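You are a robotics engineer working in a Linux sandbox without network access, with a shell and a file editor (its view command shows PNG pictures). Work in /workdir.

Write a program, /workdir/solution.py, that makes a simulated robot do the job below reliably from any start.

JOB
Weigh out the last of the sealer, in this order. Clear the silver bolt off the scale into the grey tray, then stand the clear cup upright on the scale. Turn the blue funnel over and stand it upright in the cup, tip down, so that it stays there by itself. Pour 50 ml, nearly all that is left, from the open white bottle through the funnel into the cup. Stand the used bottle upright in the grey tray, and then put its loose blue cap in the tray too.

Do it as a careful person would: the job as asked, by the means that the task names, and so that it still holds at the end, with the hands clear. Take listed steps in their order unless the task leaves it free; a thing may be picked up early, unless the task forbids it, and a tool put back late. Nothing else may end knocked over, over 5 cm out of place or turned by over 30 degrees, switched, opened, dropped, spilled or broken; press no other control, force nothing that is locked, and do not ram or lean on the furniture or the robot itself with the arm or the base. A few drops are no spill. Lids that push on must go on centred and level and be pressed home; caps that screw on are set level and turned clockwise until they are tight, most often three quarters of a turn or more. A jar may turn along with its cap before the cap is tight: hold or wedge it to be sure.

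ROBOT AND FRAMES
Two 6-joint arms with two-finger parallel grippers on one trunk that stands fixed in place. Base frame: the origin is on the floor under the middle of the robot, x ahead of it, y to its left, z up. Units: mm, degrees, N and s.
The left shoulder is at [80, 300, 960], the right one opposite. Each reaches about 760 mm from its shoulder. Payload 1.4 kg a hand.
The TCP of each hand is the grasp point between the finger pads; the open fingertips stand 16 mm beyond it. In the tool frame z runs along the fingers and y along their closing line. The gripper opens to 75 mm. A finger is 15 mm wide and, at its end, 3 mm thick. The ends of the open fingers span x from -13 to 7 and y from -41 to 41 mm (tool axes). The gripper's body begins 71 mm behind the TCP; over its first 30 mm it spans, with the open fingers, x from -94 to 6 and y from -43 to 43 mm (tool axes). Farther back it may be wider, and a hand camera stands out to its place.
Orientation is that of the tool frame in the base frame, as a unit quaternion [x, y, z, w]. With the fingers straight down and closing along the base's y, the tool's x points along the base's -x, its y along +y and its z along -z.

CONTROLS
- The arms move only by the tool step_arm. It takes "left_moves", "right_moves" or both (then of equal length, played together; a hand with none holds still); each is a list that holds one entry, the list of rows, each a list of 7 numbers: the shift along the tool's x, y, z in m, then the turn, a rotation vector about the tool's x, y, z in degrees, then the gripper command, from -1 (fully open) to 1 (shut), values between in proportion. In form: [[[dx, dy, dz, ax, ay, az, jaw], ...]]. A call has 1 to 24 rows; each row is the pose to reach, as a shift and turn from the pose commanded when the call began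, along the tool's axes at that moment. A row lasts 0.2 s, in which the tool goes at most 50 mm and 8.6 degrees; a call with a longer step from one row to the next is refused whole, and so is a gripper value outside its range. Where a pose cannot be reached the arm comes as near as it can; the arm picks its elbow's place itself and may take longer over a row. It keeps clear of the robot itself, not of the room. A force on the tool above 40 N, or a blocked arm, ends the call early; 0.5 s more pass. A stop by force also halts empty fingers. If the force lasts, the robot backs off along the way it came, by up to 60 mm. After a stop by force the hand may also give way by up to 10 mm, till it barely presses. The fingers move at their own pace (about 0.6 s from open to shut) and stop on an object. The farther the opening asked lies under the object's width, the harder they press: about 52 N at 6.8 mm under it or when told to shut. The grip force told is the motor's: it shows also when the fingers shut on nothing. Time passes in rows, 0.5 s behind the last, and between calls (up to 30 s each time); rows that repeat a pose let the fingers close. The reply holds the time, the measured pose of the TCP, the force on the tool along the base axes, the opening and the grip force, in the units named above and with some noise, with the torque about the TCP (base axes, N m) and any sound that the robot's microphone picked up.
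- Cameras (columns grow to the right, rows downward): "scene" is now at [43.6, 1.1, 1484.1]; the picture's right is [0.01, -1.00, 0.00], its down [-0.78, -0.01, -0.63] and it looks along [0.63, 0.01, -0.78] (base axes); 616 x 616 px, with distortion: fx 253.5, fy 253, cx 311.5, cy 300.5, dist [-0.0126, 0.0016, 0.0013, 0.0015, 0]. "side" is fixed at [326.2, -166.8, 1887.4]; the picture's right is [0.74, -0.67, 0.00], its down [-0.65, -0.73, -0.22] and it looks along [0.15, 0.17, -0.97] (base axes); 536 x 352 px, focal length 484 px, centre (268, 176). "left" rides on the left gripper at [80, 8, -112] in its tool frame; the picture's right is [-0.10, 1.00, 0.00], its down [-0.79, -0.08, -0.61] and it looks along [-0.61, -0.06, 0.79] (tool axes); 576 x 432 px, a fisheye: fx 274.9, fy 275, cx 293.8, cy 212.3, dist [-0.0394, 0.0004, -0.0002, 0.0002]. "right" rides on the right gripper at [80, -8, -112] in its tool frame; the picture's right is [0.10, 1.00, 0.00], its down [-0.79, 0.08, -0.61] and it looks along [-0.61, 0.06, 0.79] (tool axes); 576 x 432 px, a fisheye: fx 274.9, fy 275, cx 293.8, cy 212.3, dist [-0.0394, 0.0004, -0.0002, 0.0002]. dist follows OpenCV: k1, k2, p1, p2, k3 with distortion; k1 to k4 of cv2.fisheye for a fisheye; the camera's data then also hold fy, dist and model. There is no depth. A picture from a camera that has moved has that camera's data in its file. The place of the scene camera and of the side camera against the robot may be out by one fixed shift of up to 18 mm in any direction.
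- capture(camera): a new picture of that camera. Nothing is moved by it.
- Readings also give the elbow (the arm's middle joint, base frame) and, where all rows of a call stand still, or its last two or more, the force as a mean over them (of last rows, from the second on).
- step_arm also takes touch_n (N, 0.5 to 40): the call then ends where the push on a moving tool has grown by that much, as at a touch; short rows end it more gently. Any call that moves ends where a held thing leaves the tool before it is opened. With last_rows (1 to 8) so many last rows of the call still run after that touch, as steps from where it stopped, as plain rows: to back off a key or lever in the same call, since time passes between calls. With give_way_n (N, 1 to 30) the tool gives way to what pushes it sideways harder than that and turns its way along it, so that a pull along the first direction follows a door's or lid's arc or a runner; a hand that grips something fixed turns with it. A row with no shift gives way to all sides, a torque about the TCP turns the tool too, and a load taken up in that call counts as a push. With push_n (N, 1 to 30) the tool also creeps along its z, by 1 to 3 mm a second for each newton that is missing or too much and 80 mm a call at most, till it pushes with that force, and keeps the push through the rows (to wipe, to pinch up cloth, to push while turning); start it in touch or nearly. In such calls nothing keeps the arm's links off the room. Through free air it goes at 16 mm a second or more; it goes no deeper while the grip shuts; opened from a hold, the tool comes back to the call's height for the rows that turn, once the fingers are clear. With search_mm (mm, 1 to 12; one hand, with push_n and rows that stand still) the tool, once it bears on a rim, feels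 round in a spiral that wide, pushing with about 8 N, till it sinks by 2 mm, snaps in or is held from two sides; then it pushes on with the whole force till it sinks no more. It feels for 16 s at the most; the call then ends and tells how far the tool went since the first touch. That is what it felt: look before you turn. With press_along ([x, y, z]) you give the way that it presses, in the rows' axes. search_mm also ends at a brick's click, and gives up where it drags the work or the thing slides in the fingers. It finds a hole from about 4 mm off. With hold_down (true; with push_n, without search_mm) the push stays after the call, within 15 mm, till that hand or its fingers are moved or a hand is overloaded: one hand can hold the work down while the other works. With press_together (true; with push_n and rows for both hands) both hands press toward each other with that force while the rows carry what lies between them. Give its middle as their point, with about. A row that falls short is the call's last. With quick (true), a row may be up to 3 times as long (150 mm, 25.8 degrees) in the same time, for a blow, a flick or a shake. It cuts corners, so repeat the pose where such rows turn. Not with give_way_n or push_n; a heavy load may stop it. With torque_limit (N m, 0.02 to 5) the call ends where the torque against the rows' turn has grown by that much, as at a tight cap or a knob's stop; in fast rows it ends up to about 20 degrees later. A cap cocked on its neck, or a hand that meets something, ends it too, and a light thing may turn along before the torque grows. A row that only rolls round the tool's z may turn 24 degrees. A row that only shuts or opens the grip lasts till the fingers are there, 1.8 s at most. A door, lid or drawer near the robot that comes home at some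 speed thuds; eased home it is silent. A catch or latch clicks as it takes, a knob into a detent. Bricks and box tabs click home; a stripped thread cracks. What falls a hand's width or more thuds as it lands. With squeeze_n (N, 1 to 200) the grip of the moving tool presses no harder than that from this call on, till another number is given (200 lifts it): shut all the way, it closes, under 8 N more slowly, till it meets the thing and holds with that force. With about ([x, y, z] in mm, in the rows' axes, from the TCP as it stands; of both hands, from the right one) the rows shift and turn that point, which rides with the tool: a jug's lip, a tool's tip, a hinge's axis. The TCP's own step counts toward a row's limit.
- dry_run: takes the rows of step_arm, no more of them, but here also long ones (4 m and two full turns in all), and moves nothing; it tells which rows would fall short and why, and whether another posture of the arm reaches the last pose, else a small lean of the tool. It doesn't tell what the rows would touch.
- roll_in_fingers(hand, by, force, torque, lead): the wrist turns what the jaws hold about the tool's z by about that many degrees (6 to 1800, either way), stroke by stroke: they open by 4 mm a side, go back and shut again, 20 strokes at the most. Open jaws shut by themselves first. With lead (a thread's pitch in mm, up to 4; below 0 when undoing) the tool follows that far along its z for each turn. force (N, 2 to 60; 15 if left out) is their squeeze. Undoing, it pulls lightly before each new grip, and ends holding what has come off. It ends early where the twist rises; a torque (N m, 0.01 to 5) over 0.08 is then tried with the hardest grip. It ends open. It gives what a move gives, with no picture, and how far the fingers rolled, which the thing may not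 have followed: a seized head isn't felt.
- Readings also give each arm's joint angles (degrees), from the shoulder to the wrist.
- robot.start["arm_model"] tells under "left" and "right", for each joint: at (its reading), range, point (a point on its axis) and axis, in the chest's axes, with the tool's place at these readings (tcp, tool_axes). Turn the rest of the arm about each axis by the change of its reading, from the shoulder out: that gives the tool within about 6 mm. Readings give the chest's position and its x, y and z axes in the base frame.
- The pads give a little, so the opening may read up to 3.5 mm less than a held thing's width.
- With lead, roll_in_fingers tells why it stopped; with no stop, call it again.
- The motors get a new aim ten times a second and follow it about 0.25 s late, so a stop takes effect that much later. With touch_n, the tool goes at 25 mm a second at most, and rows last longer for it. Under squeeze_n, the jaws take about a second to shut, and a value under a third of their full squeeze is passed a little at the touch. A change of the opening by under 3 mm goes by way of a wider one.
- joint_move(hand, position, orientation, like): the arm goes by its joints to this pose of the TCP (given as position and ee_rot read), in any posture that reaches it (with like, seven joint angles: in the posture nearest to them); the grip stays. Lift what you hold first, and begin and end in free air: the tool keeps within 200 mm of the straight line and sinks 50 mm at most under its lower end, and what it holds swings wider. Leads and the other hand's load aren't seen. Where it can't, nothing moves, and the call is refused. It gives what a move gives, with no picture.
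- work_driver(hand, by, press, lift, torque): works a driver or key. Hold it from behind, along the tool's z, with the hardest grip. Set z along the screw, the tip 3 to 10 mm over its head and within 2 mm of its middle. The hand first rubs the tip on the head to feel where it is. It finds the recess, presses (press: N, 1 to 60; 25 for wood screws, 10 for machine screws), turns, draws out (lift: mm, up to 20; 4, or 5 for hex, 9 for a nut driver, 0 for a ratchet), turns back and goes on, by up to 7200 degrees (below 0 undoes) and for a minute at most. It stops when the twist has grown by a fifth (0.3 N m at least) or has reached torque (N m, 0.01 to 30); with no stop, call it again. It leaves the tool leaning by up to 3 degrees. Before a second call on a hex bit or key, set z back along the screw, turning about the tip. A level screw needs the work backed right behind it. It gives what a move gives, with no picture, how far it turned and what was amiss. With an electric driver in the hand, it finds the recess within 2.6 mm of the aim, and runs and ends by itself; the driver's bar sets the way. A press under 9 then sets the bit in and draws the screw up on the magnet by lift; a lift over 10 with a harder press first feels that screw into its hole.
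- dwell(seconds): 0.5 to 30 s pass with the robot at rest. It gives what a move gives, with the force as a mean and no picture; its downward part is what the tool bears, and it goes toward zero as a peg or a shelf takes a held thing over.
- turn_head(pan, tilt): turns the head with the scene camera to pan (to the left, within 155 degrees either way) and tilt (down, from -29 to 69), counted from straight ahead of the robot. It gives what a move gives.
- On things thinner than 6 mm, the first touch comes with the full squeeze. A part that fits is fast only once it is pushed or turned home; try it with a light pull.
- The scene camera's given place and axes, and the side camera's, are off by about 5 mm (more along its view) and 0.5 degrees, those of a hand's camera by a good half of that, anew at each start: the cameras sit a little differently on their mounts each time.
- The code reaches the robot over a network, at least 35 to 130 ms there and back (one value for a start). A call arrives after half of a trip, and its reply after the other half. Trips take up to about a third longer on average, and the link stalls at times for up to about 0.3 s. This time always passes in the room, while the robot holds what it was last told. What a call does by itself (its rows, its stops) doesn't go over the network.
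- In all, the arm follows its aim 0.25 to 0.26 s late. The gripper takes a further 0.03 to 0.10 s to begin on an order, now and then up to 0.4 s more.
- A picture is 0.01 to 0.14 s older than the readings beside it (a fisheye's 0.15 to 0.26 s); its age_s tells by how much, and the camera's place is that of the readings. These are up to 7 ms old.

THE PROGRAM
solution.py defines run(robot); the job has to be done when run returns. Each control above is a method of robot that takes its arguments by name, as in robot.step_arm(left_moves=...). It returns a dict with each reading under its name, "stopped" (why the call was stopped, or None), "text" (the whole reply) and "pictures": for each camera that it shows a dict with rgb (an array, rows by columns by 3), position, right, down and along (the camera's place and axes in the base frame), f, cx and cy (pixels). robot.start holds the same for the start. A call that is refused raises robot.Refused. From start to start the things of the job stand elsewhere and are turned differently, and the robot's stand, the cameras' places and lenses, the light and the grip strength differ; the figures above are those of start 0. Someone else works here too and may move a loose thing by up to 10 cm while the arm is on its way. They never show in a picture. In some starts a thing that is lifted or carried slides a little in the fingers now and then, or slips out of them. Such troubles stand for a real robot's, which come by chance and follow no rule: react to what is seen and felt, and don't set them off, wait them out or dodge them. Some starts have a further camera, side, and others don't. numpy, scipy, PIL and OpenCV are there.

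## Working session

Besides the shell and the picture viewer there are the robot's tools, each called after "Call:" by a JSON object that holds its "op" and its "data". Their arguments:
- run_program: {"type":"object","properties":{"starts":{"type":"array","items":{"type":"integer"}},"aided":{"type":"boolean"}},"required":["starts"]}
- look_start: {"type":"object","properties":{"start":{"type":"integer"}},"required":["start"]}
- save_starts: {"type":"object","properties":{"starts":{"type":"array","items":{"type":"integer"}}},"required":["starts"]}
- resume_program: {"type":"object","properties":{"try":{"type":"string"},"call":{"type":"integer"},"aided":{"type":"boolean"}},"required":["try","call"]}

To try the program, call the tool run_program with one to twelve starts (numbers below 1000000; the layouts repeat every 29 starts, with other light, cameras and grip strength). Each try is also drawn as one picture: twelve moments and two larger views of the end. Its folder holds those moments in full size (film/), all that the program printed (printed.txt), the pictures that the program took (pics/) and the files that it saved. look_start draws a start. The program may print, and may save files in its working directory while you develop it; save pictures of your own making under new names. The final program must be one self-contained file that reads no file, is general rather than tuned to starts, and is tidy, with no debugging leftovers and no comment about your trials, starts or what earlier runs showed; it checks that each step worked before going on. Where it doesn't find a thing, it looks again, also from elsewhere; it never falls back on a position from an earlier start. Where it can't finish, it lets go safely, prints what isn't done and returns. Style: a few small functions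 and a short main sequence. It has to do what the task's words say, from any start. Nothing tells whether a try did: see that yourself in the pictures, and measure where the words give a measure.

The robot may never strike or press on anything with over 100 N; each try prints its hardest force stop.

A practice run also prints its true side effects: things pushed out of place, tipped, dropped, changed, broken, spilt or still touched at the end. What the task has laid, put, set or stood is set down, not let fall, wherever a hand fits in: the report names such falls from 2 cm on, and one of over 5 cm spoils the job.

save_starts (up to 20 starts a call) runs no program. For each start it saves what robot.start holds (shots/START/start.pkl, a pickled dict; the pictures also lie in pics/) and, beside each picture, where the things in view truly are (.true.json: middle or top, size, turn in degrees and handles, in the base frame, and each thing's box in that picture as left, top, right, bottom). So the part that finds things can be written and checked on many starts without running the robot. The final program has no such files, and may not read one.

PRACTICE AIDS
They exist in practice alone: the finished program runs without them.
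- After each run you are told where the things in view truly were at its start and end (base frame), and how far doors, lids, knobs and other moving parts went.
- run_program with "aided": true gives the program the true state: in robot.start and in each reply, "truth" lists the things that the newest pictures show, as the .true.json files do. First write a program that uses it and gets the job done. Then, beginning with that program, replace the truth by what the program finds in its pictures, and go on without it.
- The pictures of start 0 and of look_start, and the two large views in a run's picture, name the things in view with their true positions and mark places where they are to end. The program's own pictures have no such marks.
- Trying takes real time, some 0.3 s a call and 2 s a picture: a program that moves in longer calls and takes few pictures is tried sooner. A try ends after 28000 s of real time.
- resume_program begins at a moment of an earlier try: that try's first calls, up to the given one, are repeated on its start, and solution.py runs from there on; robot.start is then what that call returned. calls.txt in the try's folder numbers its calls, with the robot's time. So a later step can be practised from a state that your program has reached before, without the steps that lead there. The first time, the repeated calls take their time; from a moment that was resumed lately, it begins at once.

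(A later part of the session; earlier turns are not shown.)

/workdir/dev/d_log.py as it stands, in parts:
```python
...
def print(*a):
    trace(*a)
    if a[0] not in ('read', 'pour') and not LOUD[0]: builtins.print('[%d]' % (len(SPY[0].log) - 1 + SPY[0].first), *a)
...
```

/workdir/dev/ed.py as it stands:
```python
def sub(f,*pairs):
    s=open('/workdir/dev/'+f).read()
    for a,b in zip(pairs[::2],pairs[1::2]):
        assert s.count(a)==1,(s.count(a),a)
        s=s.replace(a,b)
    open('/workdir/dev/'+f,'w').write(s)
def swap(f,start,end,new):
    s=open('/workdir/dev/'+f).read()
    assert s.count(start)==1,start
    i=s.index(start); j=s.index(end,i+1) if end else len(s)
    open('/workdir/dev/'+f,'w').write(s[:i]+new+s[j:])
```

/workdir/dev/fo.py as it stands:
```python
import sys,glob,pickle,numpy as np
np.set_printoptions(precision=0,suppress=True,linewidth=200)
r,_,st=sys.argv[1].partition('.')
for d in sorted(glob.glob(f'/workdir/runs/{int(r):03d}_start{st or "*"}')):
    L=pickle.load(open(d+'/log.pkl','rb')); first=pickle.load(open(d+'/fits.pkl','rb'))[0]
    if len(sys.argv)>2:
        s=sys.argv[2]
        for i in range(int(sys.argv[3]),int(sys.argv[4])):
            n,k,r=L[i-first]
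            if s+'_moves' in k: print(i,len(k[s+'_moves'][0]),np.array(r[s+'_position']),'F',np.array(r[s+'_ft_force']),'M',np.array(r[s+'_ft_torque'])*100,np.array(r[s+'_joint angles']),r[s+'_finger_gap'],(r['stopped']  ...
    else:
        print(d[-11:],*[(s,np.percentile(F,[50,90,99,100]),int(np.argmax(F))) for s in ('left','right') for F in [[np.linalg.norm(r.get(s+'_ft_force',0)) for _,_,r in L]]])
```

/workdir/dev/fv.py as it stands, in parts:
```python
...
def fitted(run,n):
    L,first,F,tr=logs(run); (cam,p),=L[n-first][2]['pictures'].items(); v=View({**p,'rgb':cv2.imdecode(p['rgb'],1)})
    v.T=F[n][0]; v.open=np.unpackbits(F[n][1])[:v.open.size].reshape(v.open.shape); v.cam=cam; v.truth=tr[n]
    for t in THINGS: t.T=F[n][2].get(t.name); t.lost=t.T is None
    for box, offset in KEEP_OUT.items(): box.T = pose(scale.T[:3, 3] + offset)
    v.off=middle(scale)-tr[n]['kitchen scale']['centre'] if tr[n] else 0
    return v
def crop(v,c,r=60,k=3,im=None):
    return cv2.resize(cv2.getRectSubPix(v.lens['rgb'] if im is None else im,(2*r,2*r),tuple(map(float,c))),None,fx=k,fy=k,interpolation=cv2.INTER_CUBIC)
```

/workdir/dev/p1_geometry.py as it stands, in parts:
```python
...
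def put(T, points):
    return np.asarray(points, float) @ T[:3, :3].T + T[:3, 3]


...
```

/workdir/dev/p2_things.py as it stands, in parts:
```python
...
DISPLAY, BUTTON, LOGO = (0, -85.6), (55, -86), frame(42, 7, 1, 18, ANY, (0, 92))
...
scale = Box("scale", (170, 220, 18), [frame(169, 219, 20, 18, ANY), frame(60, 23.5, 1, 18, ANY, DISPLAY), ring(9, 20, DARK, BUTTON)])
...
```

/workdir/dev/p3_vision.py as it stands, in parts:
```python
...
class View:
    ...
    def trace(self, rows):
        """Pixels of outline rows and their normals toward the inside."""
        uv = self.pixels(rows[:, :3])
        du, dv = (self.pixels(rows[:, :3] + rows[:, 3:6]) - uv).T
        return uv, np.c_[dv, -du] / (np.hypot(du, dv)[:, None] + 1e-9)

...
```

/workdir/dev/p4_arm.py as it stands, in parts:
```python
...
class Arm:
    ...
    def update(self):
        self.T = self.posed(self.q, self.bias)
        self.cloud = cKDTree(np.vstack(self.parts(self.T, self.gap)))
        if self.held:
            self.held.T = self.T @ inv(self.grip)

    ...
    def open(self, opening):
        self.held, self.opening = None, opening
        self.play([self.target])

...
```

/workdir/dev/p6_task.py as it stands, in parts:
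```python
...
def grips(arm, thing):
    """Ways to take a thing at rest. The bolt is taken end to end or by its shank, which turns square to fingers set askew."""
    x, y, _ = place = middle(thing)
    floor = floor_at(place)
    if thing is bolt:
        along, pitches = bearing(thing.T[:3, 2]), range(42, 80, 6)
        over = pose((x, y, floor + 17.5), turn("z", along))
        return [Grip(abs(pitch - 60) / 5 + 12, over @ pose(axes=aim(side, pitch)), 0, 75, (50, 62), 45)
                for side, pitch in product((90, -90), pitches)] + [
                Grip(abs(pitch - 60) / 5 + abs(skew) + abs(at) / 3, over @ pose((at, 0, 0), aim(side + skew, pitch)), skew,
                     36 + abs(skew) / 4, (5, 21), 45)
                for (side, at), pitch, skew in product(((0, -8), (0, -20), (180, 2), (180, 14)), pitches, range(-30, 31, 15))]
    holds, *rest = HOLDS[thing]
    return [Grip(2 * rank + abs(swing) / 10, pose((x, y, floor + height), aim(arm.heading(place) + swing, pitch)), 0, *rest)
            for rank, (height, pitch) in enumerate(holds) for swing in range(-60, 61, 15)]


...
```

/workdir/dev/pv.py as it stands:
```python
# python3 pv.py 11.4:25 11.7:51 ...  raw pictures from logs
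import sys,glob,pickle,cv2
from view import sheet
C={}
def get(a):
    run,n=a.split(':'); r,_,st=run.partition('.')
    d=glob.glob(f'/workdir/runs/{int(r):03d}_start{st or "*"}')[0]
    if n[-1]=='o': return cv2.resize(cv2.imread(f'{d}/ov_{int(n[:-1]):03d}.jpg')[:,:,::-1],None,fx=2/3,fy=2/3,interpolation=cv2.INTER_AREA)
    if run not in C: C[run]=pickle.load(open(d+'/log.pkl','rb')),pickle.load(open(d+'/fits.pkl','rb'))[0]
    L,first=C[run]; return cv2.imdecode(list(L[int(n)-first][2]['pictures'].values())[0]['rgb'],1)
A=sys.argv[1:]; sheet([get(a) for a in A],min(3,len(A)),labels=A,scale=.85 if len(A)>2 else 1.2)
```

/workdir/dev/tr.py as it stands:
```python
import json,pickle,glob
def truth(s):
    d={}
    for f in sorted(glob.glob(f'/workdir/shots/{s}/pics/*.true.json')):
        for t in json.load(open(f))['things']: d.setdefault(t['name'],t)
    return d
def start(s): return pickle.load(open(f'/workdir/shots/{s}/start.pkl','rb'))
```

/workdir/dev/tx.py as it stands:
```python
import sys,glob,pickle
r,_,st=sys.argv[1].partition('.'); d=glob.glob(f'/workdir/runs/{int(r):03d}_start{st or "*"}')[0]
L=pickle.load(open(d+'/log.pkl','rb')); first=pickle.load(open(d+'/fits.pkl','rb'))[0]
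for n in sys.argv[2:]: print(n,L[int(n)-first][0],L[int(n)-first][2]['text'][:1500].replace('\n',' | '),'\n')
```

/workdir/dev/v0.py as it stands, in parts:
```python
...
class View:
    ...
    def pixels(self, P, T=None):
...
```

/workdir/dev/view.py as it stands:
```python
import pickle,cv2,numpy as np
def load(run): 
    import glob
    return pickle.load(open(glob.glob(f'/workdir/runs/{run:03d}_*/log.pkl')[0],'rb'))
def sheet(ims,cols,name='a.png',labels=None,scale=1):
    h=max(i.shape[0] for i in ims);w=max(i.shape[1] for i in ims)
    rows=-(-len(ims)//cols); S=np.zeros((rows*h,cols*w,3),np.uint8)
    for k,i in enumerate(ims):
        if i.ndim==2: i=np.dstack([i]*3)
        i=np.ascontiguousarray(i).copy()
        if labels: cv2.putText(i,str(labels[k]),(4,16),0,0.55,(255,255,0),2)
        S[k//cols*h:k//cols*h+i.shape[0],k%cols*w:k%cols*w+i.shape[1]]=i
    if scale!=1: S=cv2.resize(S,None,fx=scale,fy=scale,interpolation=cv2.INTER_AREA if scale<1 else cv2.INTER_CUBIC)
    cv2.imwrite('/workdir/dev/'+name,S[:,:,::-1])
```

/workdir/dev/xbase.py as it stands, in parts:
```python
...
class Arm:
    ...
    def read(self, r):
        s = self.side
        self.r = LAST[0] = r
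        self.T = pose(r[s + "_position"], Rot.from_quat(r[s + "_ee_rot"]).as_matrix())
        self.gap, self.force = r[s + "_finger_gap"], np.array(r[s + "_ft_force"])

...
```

```bash
cd /workdir/dev; sed -n '228,300p' ../runs/014_start12/trace.txt | grep -v "moved" | cut -c1-150 | grep "read\|true\|pour"; cat > dz.py <<'EOF'
# rectified display patches: python3 dz.py 14.12 223 257 ...
exec(open('fv.py').read())
from view import sheet
ims=[];lab=[]
for a in sys.argv[1:]:
    if '.' in a: run=a; continue
    v=fitted(run,int(a)); y,x=np.mgrid[22:-22:-1/2.5,-45:45:1/2.5]
    uv=v.pixels(put(scale.T,np.dstack([x,y,0*x])+(*DISPLAY,18)))
    ims.append(cv2.remap(v.lens['rgb'],uv.astype(np.float32),None,cv2.INTER_CUBIC)); lab.append(run+':'+a)
sheet(ims,5,labels=lab)
EOF
cat fv.py; grep -o "^\[[0-9]*\] look [lr]" ../runs/014_start12/trace.txt | tr -d '\n' | sed 's/ look //g'
```

```text
[257] read 26 0.893 0.035
[261] read 28 0.896 0.015
[266] read 10 0.705 0.001
[270] read 11 0.756 0.027
[275] read 22 0.761 0.005
[279] read 22 0.77 0.036
[284] read 32 0.804 0.023
[288] read 32 0.814 0.021
[289]       true laminate sealer bottle [ 648.  -45. 1015.] tilt 102 yaw 23.0
[294] read 42 0.827 0.103
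[298] read 42 0.808 0.1
[304] read 45 0.78 0.025
[308] read 45 0.775 0.027
[310]       true laminate sealer bottle [ 648.  -44. 1021.] tilt 105 yaw 24.0
[315] read 47 0.817 0.109
[319] read 47 0.813 0.097
[320]       true laminate sealer bottle [ 649.  -45. 1026.] tilt 105 yaw 24.0
[325] read 49 0.789 0.026
[329] read 49 0.781 0.018
[330]       true laminate sealer bottle [ 649.  -44. 1030.] tilt 106 yaw 24.0
[335] read 52 0.809 0.025
[339] read 52 0.812 0.022
[340]       true laminate sealer bottle [644. -41. 990.] tilt 70 yaw 18.0
# fitted views from logs: exec(open('fv.py').read()); v=fitted('11.4',12)
exec(open('/workdir/dev/rp.py').read())
print=builtins.print
_C={}
def logs(run):
    if run not in _C:
        L=pickle.load(open(rundir(run)+'/log.pkl','rb')); first,F=pickle.load(open(rundir(run)+'/fits.pkl','rb'))
        tr,al={},{}
        for i,(_,_,r) in enumerate(L):
            al={**al,**{t['name']:t for t in r.get('truth') or []}}; tr[i+first]=al
        _C[run]=L,first,F,tr
    return _C[run]
def fitted(run,n):
    L,first,F,tr=logs(run); (cam,p),=L[n-first][2]['pictures'].items(); v=View({**p,'rgb':cv2.imdecode(p['rgb'],1)})
    v.T=F[n][0]; v.open=np.unpackbits(F[n][1])[:v.open.size].reshape(v.open.shape); v.cam=cam; v.truth=tr[n]
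    for t in THINGS: t.T=F[n][2].get(t.name); t.lost=t.T is None
    for box, offset in KEEP_OUT.items(): box.T = pose(scale.T[:3, 3] + offset)
    v.off=middle(scale)-tr[n]['kitchen scale']['centre'] if tr[n] else 0
    return v
def crop(v,c,r=60,k=3,im=None):
    return cv2.resize(cv2.getRectSubPix(v.lens['rgb'] if im is None else im,(2*r,2*r),tuple(map(float,c))),None,fx=k,fy=k,interpolation=cv2.INTER_CUBIC)
[12]r[15]r[18]r[35]l[37]r[40]r[43]r[46]r[63]l[65]r[68]r[71]r[74]r[84]r[96]r[102]l[106]l[109]l[112]l[115]l[123]l[135]l[141]l[144]l[147]l[157]l[160]r[165]r[172]r[177]r[181]r[184]r[194]l[196]r[199]r[202]r[205]r[211]r[214]r[223]r[225]l[229]r[231]l[235]r[237]l[241]r[243]l[247]r[249]l[251]r[255]r[257]l[259]r[261]l[264]r[266]l[268]r[270]l[273]r[275]l[277]r[279]l[282]r[284]l[286]r[288]l[292]r[294]l[296]r[298]l[302]r[304]l[306]r[308]l[313]r[315]l[317]r[319]l[323]r[325]l[327]r[329]l[333]r[335]l[337]r[339]l[345]l[347]r[350]r[362]r[368]r[371]r[374]r[381]r[389]r
```

```bash
cd /workdir/dev; OMP_NUM_THREADS=1 python3 dz.py 14.12 12 37 65 96 123 135 172 196 225 249 257 261 266 270 275 279 284 294 304 335 14.17 12 && echo ok
```

```text
ok
```

View /workdir/dev/a.png

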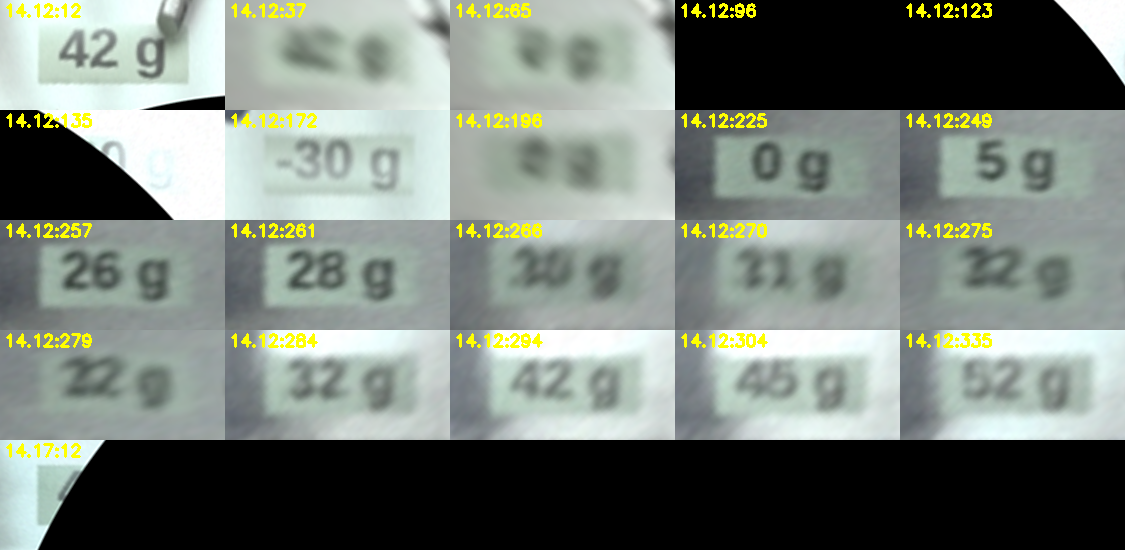

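```bash
cd /workdir/dev; sed -n '8,75p' ../runs/014_start12/trace.txt | grep -v moved | cut -c1-110 | grep "true\|STOP\|settle\|locate bolt"; python3 fo.py 14.12 right 16 56; python3 tx.py 14.12 24 52 | cut -c1-700; python3 - <<'EOF'
import pickle
L=pickle.load(open('/workdir/runs/014_start12/log.pkl','rb'))
print({(i,str(t)) for i,(_,_,r) in enumerate(L[48:54],48) for t in r.get('truth') or [] if 'tare' in t['name']}.pop())
EOF
python3 pv.py 14.12:18o 14.12:46o 14.12:68o
```

```text
[8] locate bolt 3 4 0.57 [ 8.6 -0.6 -0.5] -10
[12] locate bolt 1 9 0.69 [ 3.6 -2.6 -0.5] 2
[20] settle () 2 [ 0.7  1.2 -0.1] [ 0.3 -0.1 -0.1]
[21]       true bolt [569.  21. 827.] tilt 0 yaw 175.0
[23]       true bolt [565.  17. 847.] tilt 2 yaw 176.0
[24]       true bolt [565.  19. 824.] tilt 120 yaw -151.0
[24] STOP stopped in row 9 (right hand): the held thing left the tool; the commanded pose is now the measured 
[37] locate bolt 3 9 0.70 [7.3 3.8 2.5] 184
[40] locate bolt 1 9 0.78 [ 2.3 -0.2  2.5] 4
[49] settle () 3 [ 0.6 -0.6  0.1] [ 0.1 -0.1 -0.2]
[50]       true bolt [565.  20. 824.] tilt 118 yaw -149.0
[52]       true bolt [562.  14. 825.] tilt 120 yaw -151.0
[52] STOP stopped in row 5 (right hand): the held thing left the tool; the commanded pose is now the measured 
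[65] locate bolt 3 9 0.70 [8.2 3.6 1.5] 187
[68] locate bolt 1 9 0.73 [3.2 0.6 1.5] 1
[78] settle () 4 [ 0.4  0.1 -0.9] [-0.   0.  -0.2]
[81]       true bolt [559.  13. 848.] tilt 119 yaw -146.0
[82]       true bolt [ 674. -230.  867.] tilt 119 yaw -176.0
[85]       true bolt [ 674. -231.  865.] tilt 118 yaw -176.0
[86]       true bolt [ 673. -231.  817.] tilt 118 yaw -176.0
[87]       true bolt [ 673. -231.  814.] tilt 118 yaw -176.0
[88]       true bolt [ 674. -230.  816.] tilt 118 yaw -176.0
[90] settle (2,) 5 [-0.5  0.8 -1.9] [-0.2  0.2  0.1]
[91]       true bolt [ 675. -231.  811.] tilt 118 yaw -176.0
[92]       true bolt [ 675. -231.  810.] tilt 120 yaw -176.0
16 5 [568.  13. 833.] F [-9. -6.  2.] M [-5.  7. -7.] [ 38.  57.   0.  61.  24. 119.  28.] 44.2 
19 3 [574.  11. 831.] F [-4. -3.  0.] M [-2.  2. -8.] [ 37.  58.   0.  60.  24. 119.  28.] 44.2 
20 1 [576.  13. 830.] F [-11.  -8.  -0.] M [ 0. -3.  2.] [ 37.  59.   0.  59.  24. 119.  28.] 44.2 
21 1 [578.  15. 831.] F [-1. -1.  1.] M [-4.  6.  1.] [ 37.  59.   0.  59.  24. 119.  28.] 8.6 
23 5 [575.  11. 853.] F [-0.  1. -4.] M [  3. -10.  -2.] [ 37.  58.   0.  56.  30. 118.  28.] 8.6 
24 23 [560. -11. 991.] F [9. 9. 4.] M [-7. 12.  1.] [ 36.  52.   0.  34.  57. 117.  26.] 0.0 stopped in row 9 (ri
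29 1 [558.  -8. 988.] F [5. 5. 3.] M [-2.  7.  1.] [ 36.  52.   0.  36.  56. 117.  26.] 25.0 
30 13 [ 509.  -18. 1057.] F [ 2.  0. -1.] M [ 7. -5.  3.] [ 39.  43.   0.  34.  68. 119.  29.] 25.0 
31 14 [ 342. -327. 1085.] F [ 5. -1.  4.] M [-5. -2. -4.] [-12.  -6.   0.  87.  77.  70. -38.] 25.0 
32 1 [ 340. -327. 1084.] F [ 1.  0. -0.] M [-3. -1.  0.] [-12.  -6.   0.  87.  78.  70. -39.] 74.9 
38 16 [542.   2. 934.] F [-0. -1.  0.] M [-7. 14.  6.] [32. 38.  0. 74. 24. 89. -2.] 35.8 
41 8 [537.  -1. 855.] F [0. 1. 2.] M [-7.  7.  0.] [32. 41.  0. 87.  7. 89. -2.] 35.8 
44 5 [561.  15. 829.] F [-6. -4.  1.] M [ 3. -2.  5.] [32. 50.  0. 78.  7. 89. -2.] 35.8 
47 3 [565.  17. 826.] F [-5. -4.  0.] M [ 4. -5.  1.] [32. 51.  0. 76.  8. 89. -2.] 35.8 
48 1 [566.  15. 827.] F [-5. -2.  1.] M [ 5. -5. -4.] [32. 51.  0. 76.  8. 89. -2.] 35.8 
49 1 [568.  13. 827.] F [-4. -2.  0.] M [ 2. -4. -4.] [32. 51.  0. 76.  8. 89. -3.] 35.8 
50 1 [568.  13. 826.] F [-6. -2.  1.] M [ 4. -9.  0.] [32. 51.  0. 76.  8. 89. -3.] 8.6 
52 5 [568.  13. 855.] F [-2. -0.  0.] M [-3.  0.  0.] [31. 49.  0. 72. 14. 89. -3.] 0.0 stopped in row 5 (ri
24 step_arm clock: 58.0 | left_position: [338.0, 329.4, 1092.4] | left_ee_rot: [0.25, 0.927, -0.07, 0.27] | left_ft_force: [-1.4, -0.3, -0.4] | left_ft_torque: [-0.01, 0.01, -0.05] | left_finger_gap: 74.9 | left_gripper_force: 0.1 | left_joint angles: [-13.3, -9.3, 0.0, 89.0, 75.3, 68.6, -38.7] | left_elbow: [37.9, 295.0, 1221.1] | right_position: [560.2, -10.6, 991.0] | right_ee_rot: [-0.002, 0.925, -0.032, 0.378] | right_ft_force: [9.2, 8.7, 4.1] | right_ft_torque: [-0.07, 0.12, 0.01] | right_finger_gap: 0.0 | right_gripper_force: 42.4 | right_joint angles: [35.9, 51.9, 0.0, 34.2, 57.1, 117.3, 26.5] | right_elbow: [245.0, -166.8, 1123.0] | right joints allow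 a turn about the tool's z of: [

52 step_arm clock: 108.7 | left_position: [338.0, 330.1, 1092.4] | left_ee_rot: [0.249, 0.927, -0.069, 0.27] | left_ft_force: [0.9, 0.2, -0.3] | left_ft_torque: [0.01, 0.03, 0.01] | left_finger_gap: 74.9 | left_gripper_force: 0.0 | left_joint angles: [-13.4, -9.3, 0.0, 89.0, 75.3, 68.6, -38.8] | left_elbow: [37.9, 295.0, 1221.1] | right_position: [568.2, 12.9, 855.3] | right_ee_rot: [-0.278, 0.882, 0.105, 0.365] | right_ft_force: [-1.6, -0.2, 0.3] | right_ft_torque: [-0.03, 0.0, 0.0] | right_finger_gap: 0.0 | right_gripper_force: 44.2 | right_joint angles: [31.4, 48.9, 0.0, 72.4, 14.1, 88.6, -2.9] | right_elbow: [247.0, -186.2, 1134.0] | right joints allow a turn about the tool's z of: [120.

(50, "{'name': 'kitchen scale tare button', 'centre': [534.0, -5.0, 819.0], 'handles': [[534.0, -5.0, 821.0]], 'moves': 'slides', 'axis': [0.0, 0.0, -1.0], 'now': -0.0, 'shut_open': [0.0, 2.0]}")
```

View /workdir/dev/a.png

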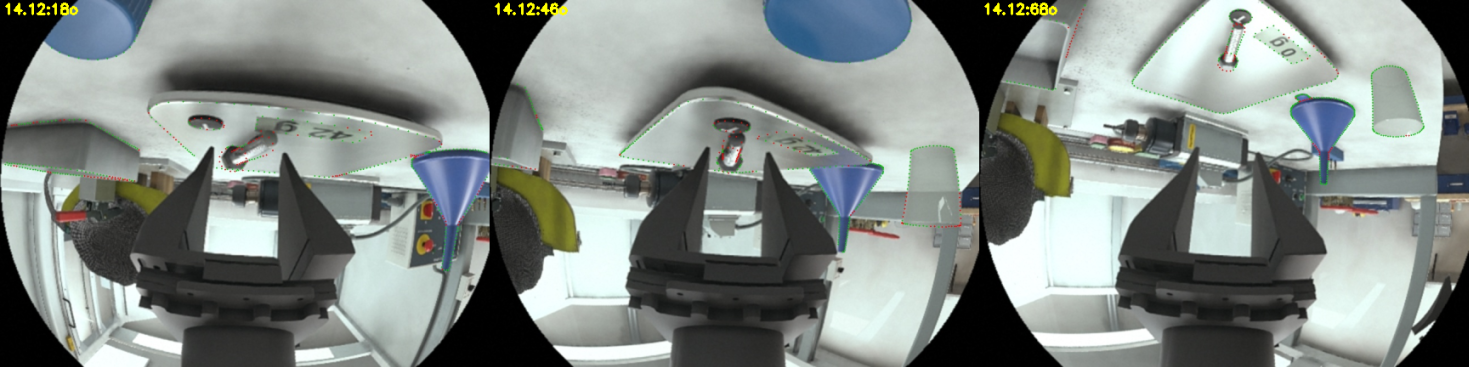

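```bash
cd /workdir/dev; cat > hb.py <<'EOF'
# pictures of a held thing: python3 hb.py RUN lo hi side
exec(open('fv.py').read())
from view import sheet
ims=[];lab=[]; lo,hi,step=float(sys.argv[2]),float(sys.argv[3]),sys.argv[4]
for d in sorted(glob.glob(f'/workdir/runs/{int(sys.argv[1]):03d}_start*')):
    run=sys.argv[1]+'.'+d.split('start')[1]; T=open(d+'/trace.txt').read(); T=T[T.index('== '+step):]
    ns=[int(n) for n,g in re.findall(r'\[(\d+)\] look . .*gap ([\d.]+)',T) if lo<float(g)<hi]
    v=fitted(run,ns[0]); r=int(sys.argv[5]); ims.append(crop(v,(290,int(sys.argv[6])),r,150/r)); lab.append(run+':%d'%ns[0])
sheet(ims,4,labels=lab)
EOF
grep -n "import" rp.py | head -3; sed -i '2i import re' hb.py; OMP_NUM_THREADS=1 python3 hb.py 14 5 21 clear_bolt 55 180 && echo ok
```

```text
2:import glob,sys,os,re
4:from view import sheet
5:from tr import truthTraceback (most recent call last):
  File "/workdir/dev/hb.py", line 9, in <module>
    v=fitted(run,ns[0]); r=int(sys.argv[5]); ims.append(crop(v,(290,int(sys.argv[6])),r,150/r)); lab.append(run+':%d'%ns[0])
  File "<string>", line 15, in fitted
KeyError: 30
```

View /workdir/dev/a.png

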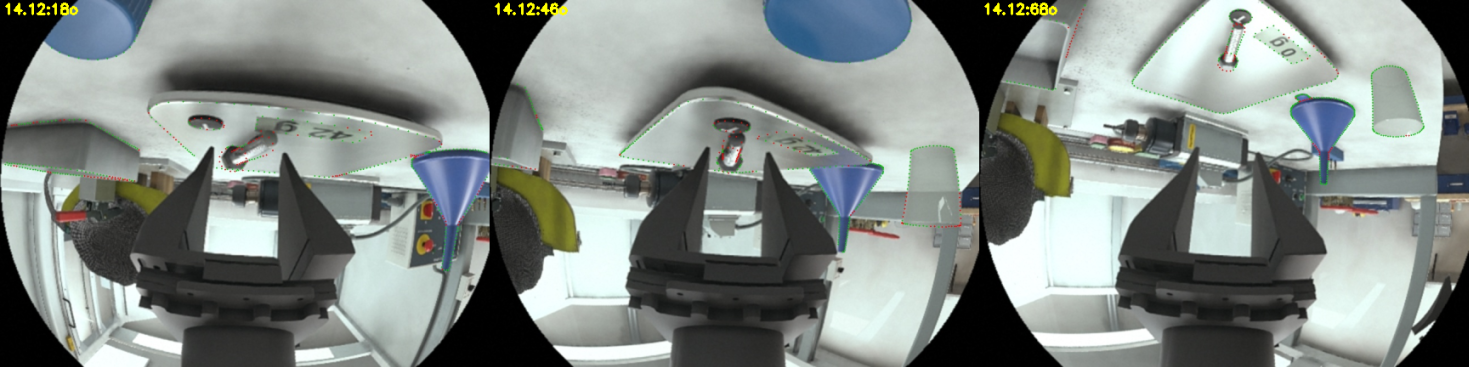

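```bash
cd /workdir/dev; cat rp.py; grep -n "look . .*gap" ../runs/014_start2/trace.txt | cut -c1-80 | head -12
```

```text
# replay helper: exec(open('rp.py').read())
import glob,sys,os,re
exec(compile(''.join(open(f).read() for f in sorted(glob.glob('/workdir/dev/p[0-9]_*.py'))+['/workdir/dev/d_log.py']),'sol','exec'))
from view import sheet
from tr import truth
def rundir(run):
    r,_,st=str(run).partition('.'); return glob.glob(f'/workdir/runs/{int(r):03d}_start{st or "*"}')[0]
def load(run):
    L=pickle.load(open(rundir(run)+'/log.pkl','rb'))
    for _,_,r in L:
        for p in (r.get('pictures') or {}).values():
            if p['rgb'].ndim<3: p['rgb']=cv2.imdecode(p['rgb'],1)
    return L
class End(Exception): pass
class Replay:
    class Refused(Exception): pass
    def __init__(s,L,i=0): s.L,s.i,s.start=L,i,L[0][2]
    def __getattr__(s,name):
        def f(**k):
            s.i+=1
            if s.i>=len(s.L) or s.L[s.i][0]!=name: raise End((s.i,name))
            return s.L[s.i][2]
        return f
def replay(run):
    os.makedirs('/tmp/rp',exist_ok=True); os.chdir('/tmp/rp')
    LOUD[0]=True; SPY[0]=Spy(Replay(load(run))); return SPY[0]
def tpose(t):
    T=pose([*t["centre"][:2], t["foot_top_z"][0]], turn("z", t["yaw"])) @ pose([-10.5 * (t["name"] == "funnel"), 0, 0])
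    return T@pose((-29,0,8.5),turn('y',90)) if t['name']=='bolt' else T
14:[12] look r err [ 2.6 -3.7 -5.6] [-2.8 -1.2  3.5] gap 40.0 sca 0.81/0.6 (0 0 
17:[15] look r err [ 2.9 -4.8 -5.5] [-2.9 -1.4  3.4] gap 40.0 sca 0.77/0.9 (0 0 
19:[18] look r err [ 3.1 -5.3 -6.7] [-2.9 -1.3  3.5] gap 40.0 sca 0.69/0.9 (0 0 
25:[33] look l err [ -3.8  -7.7 -10.6] [-1.   5.2 -1.9] gap 75.1 sca 0.69/1.0; t
26:[35] look r err [ 1.1  0.2 -0.1] [-1.2 -0.5  4.2] gap 74.8 sca 0.77/0.9; tra 
31:[38] look r err [ 2.6 -2.8 -5.4] [-3.9  1.   4. ] gap 35.7 sca 0.73/0.4 (0 0 
33:[41] look r err [ 0.5 -1.6 -5.8] [-3.7  0.8  4.1] gap 35.7 sca 0.78/0.7 (0 0 
35:[44] look r err [ 0.8 -2.  -6. ] [-3.5  0.7  4.2] gap 35.7 sca 0.66/0.5 (0 0 
42:[55] look r err [ 1.6 -1.5 -1.3] [-2.7 -0.4  3.9] gap 18.3 sca 0.87/0.4 (0 0 
53:[63] look r err [ 2.8 -1.9 -1.8] [-2.7 -0.1  4. ] gap 30.2 sca 0.80/0.6 (0 0 
57:[69] look l err [ -2.    7.  -20.5] [ 2.9  5.7 -1.5] gap 75.1 sca 0.58/0.9 (0
59:[72] look l err [ -1.6   8.5 -21. ] [ 3.   5.7 -1.6] gap 75.1 sca 0.62/0.7 (0
```

```bash
cd /workdir/dev; sed -i 's/if lo<float(g)<hi\]/if lo<float(g)<hi]; ns=[n if n in logs(run)[2] else n-1 for n in ns]/' hb.py; OMP_NUM_THREADS=1 python3 hb.py 14 5 21 clear_bolt 55 180 && echo ok
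```

```text
ok
```

View /workdir/dev/a.png

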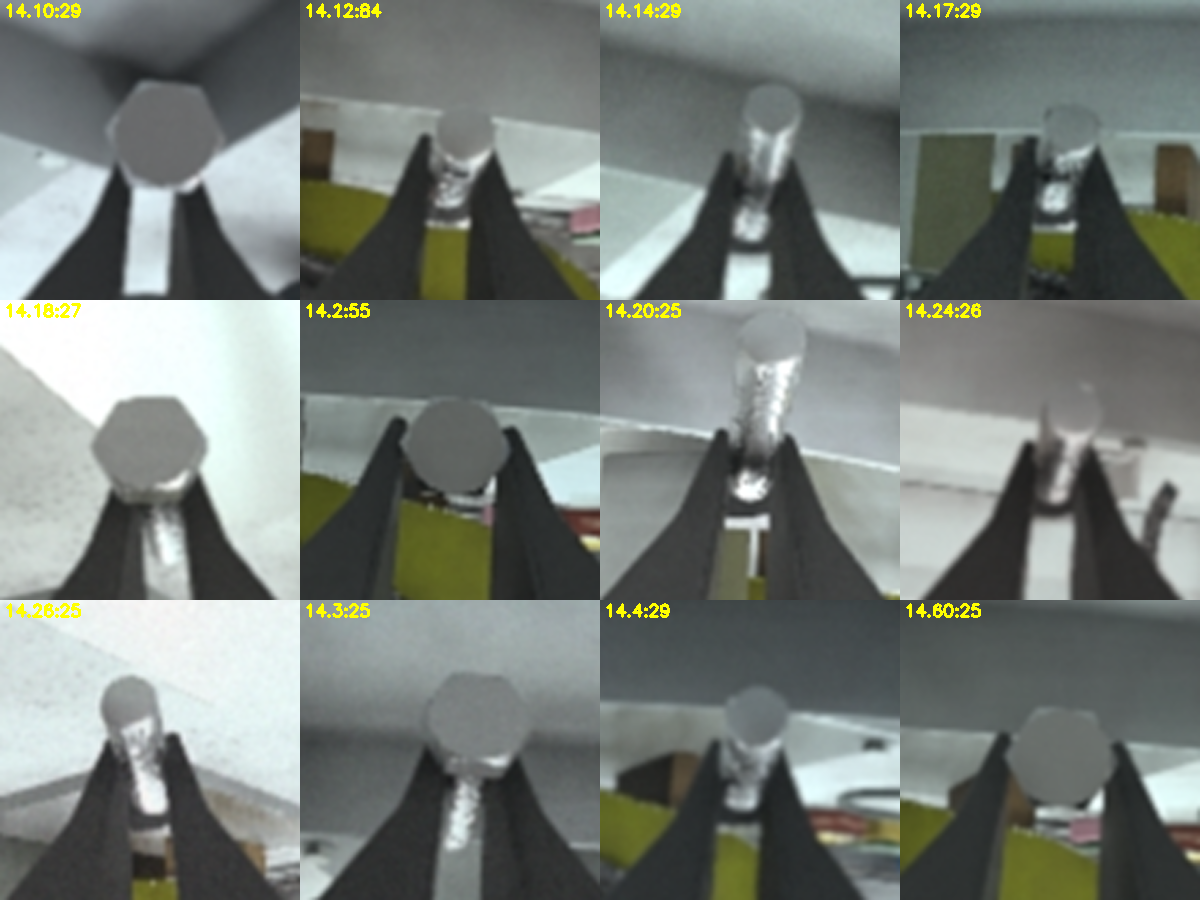

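```bash
cd /workdir/dev; python3 - <<'EOF'
from ed import *
sub('p6_task.py','floor + 17.5','floor + 14.5','((0, -8), (0, -20), (180, 2), (180, 14))','((0, -5), (0, -12), (180, 2), (180, 12))')
EOF
python3 fo.py 14.14 left 54 73; python3 pv.py 14.14:60o 14.14:63o 14.14:51o && echo ok
```

```text
54 1 [359. 228. 856.] F [ 1.  1. -3.] M [5. 0. 1.] [ 15.  -6.   0. 146.   3.  93.  -0.] 75.0 
55 1 [361. 228. 858.] F [-1. -0.  0.] M [ 5. -7. -2.] [ 15.  -6.   0. 146.   2.  93.  -0.] 61.1 
57 5 [359. 227. 887.] F [ 1.  0. -0.] M [3. 1. 3.] [ 16. -11.   0. 142.  11.  93.   0.] 61.0 
58 12 [530.  84. 933.] F [-6.  4. -2.] M [-4. -9. -3.] [26. 31.  0. 81. 31. 93.  1.] 61.0 
61 5 [536.  86. 930.] F [-7.  3. -1.] M [-1. -6.  0.] [24. 39.  0. 66. 45. 92. 10.] 61.0 
64 4 [542.  88. 926.] F [-9.  3. -3.] M [-1. -6. -5.] [24. 50.  0. 46. 61. 92. 10.] 61.0 
65 6 [543.  88. 878.] F [-2. -0.  1.] M [ 3. -2. -2.] [24. 49.  0. 58. 49. 92. 11.] 61.0 
66 1 [542.  86. 878.] F [ 4. -2.  4.] M [ 6.  0. 12.] [24. 49.  0. 58. 49. 92. 10.] 61.0 
67 1 [542.  86. 878.] F [ 3. -1.  2.] M [ 4. -4.  6.] [24. 49.  0. 58. 49. 92. 10.] 61.0 
68 1 [541.  85. 878.] F [-2.  1.  1.] M [-1. -3. -5.] [24. 49.  0. 58. 50. 92. 10.] 61.0 
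69 1 [542.  86. 878.] F [ 5. -3.  3.] M [11.  6.  2.] [24. 49.  0. 58. 50. 92. 10.] 61.0 
70 5 [546.  85. 877.] F [ 2. -1.  5.] M [ 6. 13.  5.] [24. 50.  0. 58. 48. 92. 10.] 61.0 
71 1 [548.  84. 873.] F [-0. -0.  3.] M [-1. -8.  1.] [24. 50.  0. 59. 47. 92. 10.] 73.0 
72 6 [526.  95. 918.] F [ 9. -5.  1.] M [ 0. -5.  2.] [24. 44.  0. 58. 55. 92. 10.] 73.0 
ok
```

View /workdir/dev/a.png

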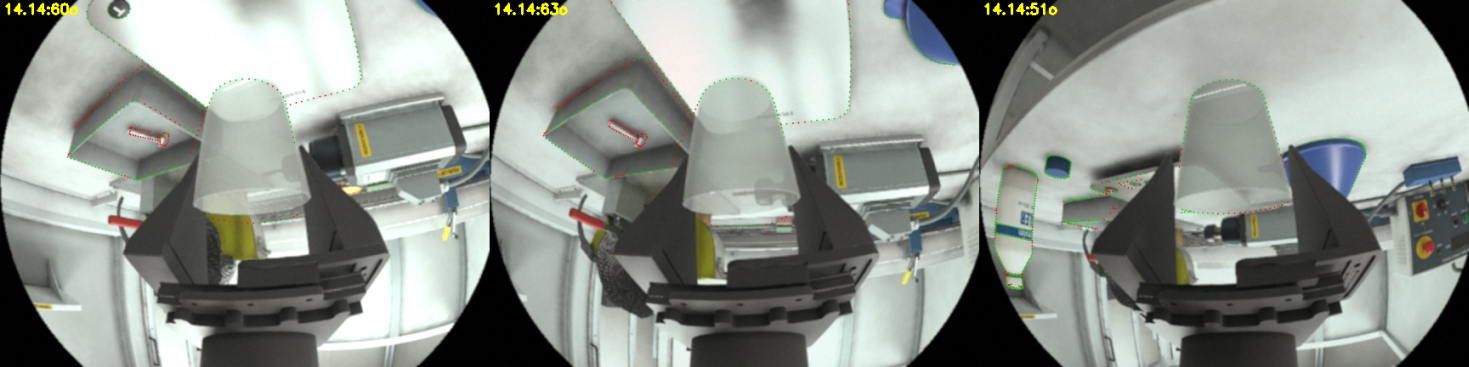

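```bash
cd /workdir/dev; cat > sl.py <<'EOF'
# in-hand slides: true centre in the (read) tool frame along each hold
import sys,glob,pickle,re,numpy as np
from scipy.spatial.transform import Rotation as R
S={'funnel':'funnel','laminate sealer bottle':'bottle','lid':'cap','mixing cup':'cup','bolt':'bolt'}
for r in sys.argv[1:]:
 r,_,st=r.partition('.')
 for d in sorted(glob.glob(f'/workdir/runs/{int(r):03d}_start{st or "*"}')):
    L=pickle.load(open(d+'/log.pkl','rb')); cur={}; H={'left':None,'right':None}; out=[]
    for i,(n,k,rep) in enumerate(L):
        new={S[t['name']]:t for t in rep.get('truth') or [] if t['name'] in S}; cur.update(new)
        for s in H:
            if s+'_moves' not in k: continue
            p=np.array(rep[s+'_position']); A=R.from_quat(rep[s+'_ee_rot']).as_matrix()
            if k[s+'_moves'][0][-1][6]<1 or rep[s+'_finger_gap']<1:
                if H[s] and len(H[s][2])>1:
                    X=np.array(H[s][2]); D=X[:,1:]-X[0,1:]; j=np.argmax(np.linalg.norm(D[:,:3],axis=1)); 
                    if abs(D[:,:3]).max()>4.5 or abs(D[:,3]).max()>5: out.append('%s[%d]%s a%.0f'%(H[s][0],X[j,0],str(D[j,:3].round().astype(int).tolist()).replace(' ',''),abs(D[:,3]).max()))
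                H[s]=None; continue
            if not H[s]:
                name=min(cur,key=lambda x:np.linalg.norm(cur[x]['centre']-p)); H[s]=[name,A.T@[0,0,1] if cur[name]['tilt']<3 else None,[]]
            t=new.get(H[s][0])
            if t: H[s][2].append([i,*A.T@(t['centre']-p),0 if H[s][1] is None else t['tilt']-np.degrees(np.arccos(np.clip((A@H[s][1])[2],-1,1)))])
    print(d[14:],' '.join(out))
EOF
python3 sl.py 11 12 14
```

```text
011_start0 cup[63][5,2,2] a1 funnel[89][-5,0,-5] a1 funnel[125][8,12,-2] a0 bottle[232][-6,5,0] a1 cap[309][0,7,1] a1
011_start1 funnel[91][-10,0,-8] a0 funnel[121][-3,-9,2] a0 bottle[260][6,2,-4] a2
011_start18 funnel[119][-14,5,0] a1 funnel[144][7,8,-2] a0 bottle[326][-7,10,3] a2 cap[394][0,5,-1] a1
011_start2 bolt[31][26,3,4] a2 bolt[76][-3,7,-2] a1 cup[105][6,7,1] a1 funnel[130][-27,14,2] a2 funnel[154][-1,8,2] a0 bottle[273][-8,2,4] a1 cap[332][-3,7,0] a1
011_start26 
011_start4 
011_start7 
011_start9 bolt[182][2,-4,-8] a4 funnel[238][-9,8,8] a2 funnel[258][-18,-21,7] a0 bottle[464][9,-7,0] a2
012_start10 cup[122][-17,-3,-14] a3 funnel[150][12,-2,1] a2 bottle[217][-3,9,2] a3
012_start12 bolt[27][1,-6,4] a0 funnel[114][-14,-17,3] a0 bottle[354][7,-16,-5] a1
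012_start15 bolt[37][-3,-10,-2] a2 funnel[91][10,4,4] a0 funnel[110][-28,-31,11] a0 bottle[293][13,1,4] a2 cap[390][51,-7,12] a1
012_start21 funnel[153][7,0,-1] a1 funnel[181][1,13,2] a0 bottle[357][6,3,0] a4 cap[398][-2,6,-3] a1
012_start26 bolt[24][-26,20,-18] a0 funnel[82][-8,0,3] a2 funnel[101][10,27,-1] a0 bottle[223][-16,8,1] a1
012_start3 funnel[78][-12,0,1] a2
012_start4 
012_start47 bolt[53][-3,5,3] a2 cup[84][3,5,1] a1 funnel[110][-14,4,-1] a2 funnel[128][6,12,0] a0 bottle[177][-6,12,2] a2
012_start5 bolt[27][28,6,10] a4 funnel[86][13,6,8] a1 funnel[108][-9,-23,-1] a0 bottle[273][9,-5,-11] a3 cap[354][7,-6,-1] a3
012_start6 funnel[89][-13,4,3] a2 funnel[128][-9,-12,5] a0 bottle[230][7,0,1] a1
012_start60 bolt[90][22,7,1] a1 bolt[127][-2,6,0] a1 cup[162][29,7,4] a3 funnel[206][-30,10,5] a1 funnel[241][1,8,4] a0 bottle[288][-5,9,3] a1 cap[539][-3,7,-1] a1
012_start7 funnel[138][-11,3,4] a3 funnel[158][-3,8,3] a0 bottle[442][-6,5,1] a1
014_start10 bolt[33][1,5,-1] a2 funnel[90][13,0,1] a2 funnel[125][6,3,0] a0 bottle[173][0,5,4] a4
014_start12 bolt[90][1,-5,0] a0 funnel[179][-14,-20,4] a0 bottle[330][13,-3,1] a1 cap[379][2,-6,0] a1
014_start14 bolt[33][-3,-5,1] a2 cup[68][-1,9,-4] a6 funnel[94][-14,1,-10] a0 funnel[129][-16,-21,6] a0 bottle[264][7,-8,-10] a3 cap[352][3,-5,-2] a1
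014_start17 bolt[30][7,-5,-9] a3 cup[65][1,-6,-1] a1 funnel[89][0,2,6] a1 funnel[114][-21,-25,3] a0 bottle[207][10,-7,-9] a1 cap[270][6,-5,-2] a1
014_start18 cup[84][3,5,1] a1 funnel[108][-14,2,0] a2 funnel[131][7,4,-3] a0 bottle[303][-8,3,1] a1
014_start2 bolt[53][-2,6,-4] a2 cup[83][6,4,1] a1 funnel[111][-27,12,1] a3 funnel[131][0,9,2] a0 bottle[313][-7,2,3] a1 cap[365][-2,6,0] a1
014_start20 funnel[108][5,8,-2] a0
014_start24 funnel[84][9,3,5] a0 funnel[103][-7,-2,1] a0 bottle[287][1,0,-5] a1
014_start26 bolt[54][3,9,-4] a0 funnel[114][-7,0,3] a2 funnel[133][10,26,-2] a0 bottle[255][-14,10,6] a2 cap[357][-2,11,1] a1
014_start3 funnel[84][-13,1,1] a2 funnel[103][-2,7,3] a0 bottle[152][1,2,5] a2
014_start4 cup[61][0,7,-2] a1 funnel[85][-22,4,-2] a2
014_start60 bolt[27][-5,7,-1] a1 cup[59][5,6,1] a2 funnel[86][-27,12,1] a3 funnel[106][-1,11,2] a0 bottle[330][-5,1,5] a1 cap[414][-2,6,1] a1
```

```bash
cd /workdir/dev; sed -e 's/if abs(D\[:,:3\]).max()>4.5.*$/if abs(D[:,:3]).max()>16 and H[s][0]!="funnel": out.append(H[s][0]+" "+" ".join("%d:%s"%(x[0],str(x[1:].round().astype(int).tolist()).replace(" ","")) for x in X))/' sl.py > /tmp/sl2.py; python3 /tmp/sl2.py 12.10 12.60 12.15 11.2 12.5 12.26 | cut -c1-700; sed -n '/== stand_cup/,/== stand_funnel/p' ../runs/012_start10/trace.txt | tail -22 | cut -c1-230
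```

```text
012_start10 cup 116:[5,-6,5,0] 118:[5,-6,5,0] 119:[-2,-6,1,1] 122:[-12,-9,-9,-3] 123:[12,-7,6,0] 124:[12,-6,6,0] 125:[12,-6,7,0] 126:[12,-5,6,-1] 127:[10,-5,6,0]
012_start60 bolt 81:[22,9,24,0] 83:[24,9,26,0] 84:[35,16,28,-1] 87:[33,15,24,-1] 90:[44,16,25,-1] 93:[39,16,22,-1] 96:[30,15,20,1] 97:[26,16,24,0] 98:[27,13,25,-1] 99:[27,14,24,0] 100:[28,13,24,-1] 101:[27,15,25,-1] 102:[27,13,25,-1] cup 159:[39,9,20,0] 161:[40,9,20,0] 162:[68,16,24,-3] 165:[64,14,21,-1] 168:[55,12,14,-1] 171:[57,13,15,-1] 174:[57,16,14,0] 175:[21,13,12,3] 176:[45,13,18,-1] 177:[45,14,18,0] 178:[45,12,18,0] 179:[45,11,18,0] 180:[45,12,19,0]
012_start15 cap 386:[-2,12,1,0] 388:[-2,14,1,0] 389:[-2,-1,-8,-1] 390:[50,6,13,1] 394:[2,-4,-3,-1] 398:[2,-1,-2,0] 399:[0,-2,-3,-1] 400:[1,-2,-3,-1]
011_start2 bolt 25:[15,13,22,0] 27:[15,12,22,1] 28:[22,15,20,1] 31:[41,16,26,2] 32:[2,14,14,1] 33:[20,16,22,0] 34:[20,16,22,-1] 35:[20,16,21,0] 36:[20,15,21,0] 37:[19,15,21,-1]
012_start5 bolt 24:[1,7,5,1] 26:[2,8,5,0] 27:[30,13,15,-3] 28:[13,7,7,1] 31:[5,1,3,1] 32:[4,1,3,1] 33:[4,2,4,1] 34:[3,2,3,1]
012_start26 bolt 21:[17,-7,14,0] 23:[18,-8,14,0] 24:[-9,13,-4,0] 25:[11,0,9,0] 28:[12,-3,12,0] 29:[11,-2,12,0] 30:[11,-3,11,0] bottle 137:[1,-4,8,0] 139:[1,-4,7,0] 142:[-4,2,9,1] 145:[-8,4,11,0] 146:[-8,4,11,1] 147:[-8,4,11,1] 148:[-9,4,10,1] 154:[-9,3,11,1] 160:[-10,3,11,1] 161:[-10,4,11,1] 167:[-11,3,11,1] 184:[-12,3,11,1] 197:[-13,3,11,0] 205:[-13,3,11,0] 213:[-14,4,11,1] 214:[-14,3,11,1] 215:[-14,4,10,1] 223:[-15,4,9,1] 231:[-14,4,10,1] 239:[-5,5,8,0] 252:[-3,6,8,0] 278:[3,-10,6,1] 281:[4,-9,5,1] 282:[5,-10,5,1] 283:[4,-8,5,0] 284:[4,-10,5,0]
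[118]       true mixing cup [406. 181. 863.] tilt 1 yaw -91.0
[118] moved [-2.4 -0.1 -0.8] [-0.3  0.1 -0.5]
[119]       true mixing cup [578.  33. 927.] tilt 2 yaw -99.0
[119] moved [-2.5 -1.4  6.2] [-0.6 -0.2 -0.1]
[120]       true mixing cup [573.  36. 917.] tilt 1 yaw -99.0
[121] look l err [0.5 5.3 5.7] [-2.5 -2.5  1.1] gap 61.0 sca 0.83/0.4 (0 0 0); tra 0.65/1.0 (-1 -5 1); bot 0.55/0.6 (-2 -3 0); cup 0.54/0.6 (0 -1 2) t5/1; bol 0.18/1.0 (1 -8 -2)
[122]       true mixing cup [570.  37. 923.] tilt 3 yaw -96.0
[122] moved [-14.    6.  -13.2] [ 0.5  1.6 -0.2]
[123]       true mixing cup [570.  39. 856.] tilt 5 yaw -96.0
[123] moved [-0.3  1.  -5.8] [-0.3  0.4  0.3]
[124]       true mixing cup [570.  39. 859.] tilt 5 yaw -96.0
[125]       true mixing cup [571.  39. 857.] tilt 5 yaw -96.0
[126]       true mixing cup [572.  40. 861.] tilt 4 yaw -96.0
[126] settle (2,) 4 [ 0.3  0.2 -0.7] [ 0.2  0.  -0. ]
[127]       true mixing cup [572.  40. 855.] tilt 4 yaw -96.0
[127] moved [-0.8  0.7  4.4] [ 0.1 -0.4  0.2]
[128]       true mixing cup [570.  40. 853.] tilt 0 yaw -95.0
[129] moved [ 0.4  1.  -3.2] [ 0.3 -0.1  0.1]
[130] moved [1.2 0.3 2.1] [ 0.1 -0.3  0.1]
[132] look l err [-1.6  4.9  3.5] [-2.6 -2.5  1.4] gap 74.9 sca 0.88/0.5 (0 0 0); tra 0.65/0.9 (-1 -5 1); fun 0.66/0.2 (-0 -1 1); bot 0.51/1.0 (-1 -3 0); cap 0.69/0.2 (-2 -2 0); cup 0.81/1.0 (1 -0 0); bol 0.19/1.0 (1 -8 -2)
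[133] moved [-0.5  0.   0.7] [ 0.2 -0.2  0.3]
[135] == stand_funnel cpu 70
```

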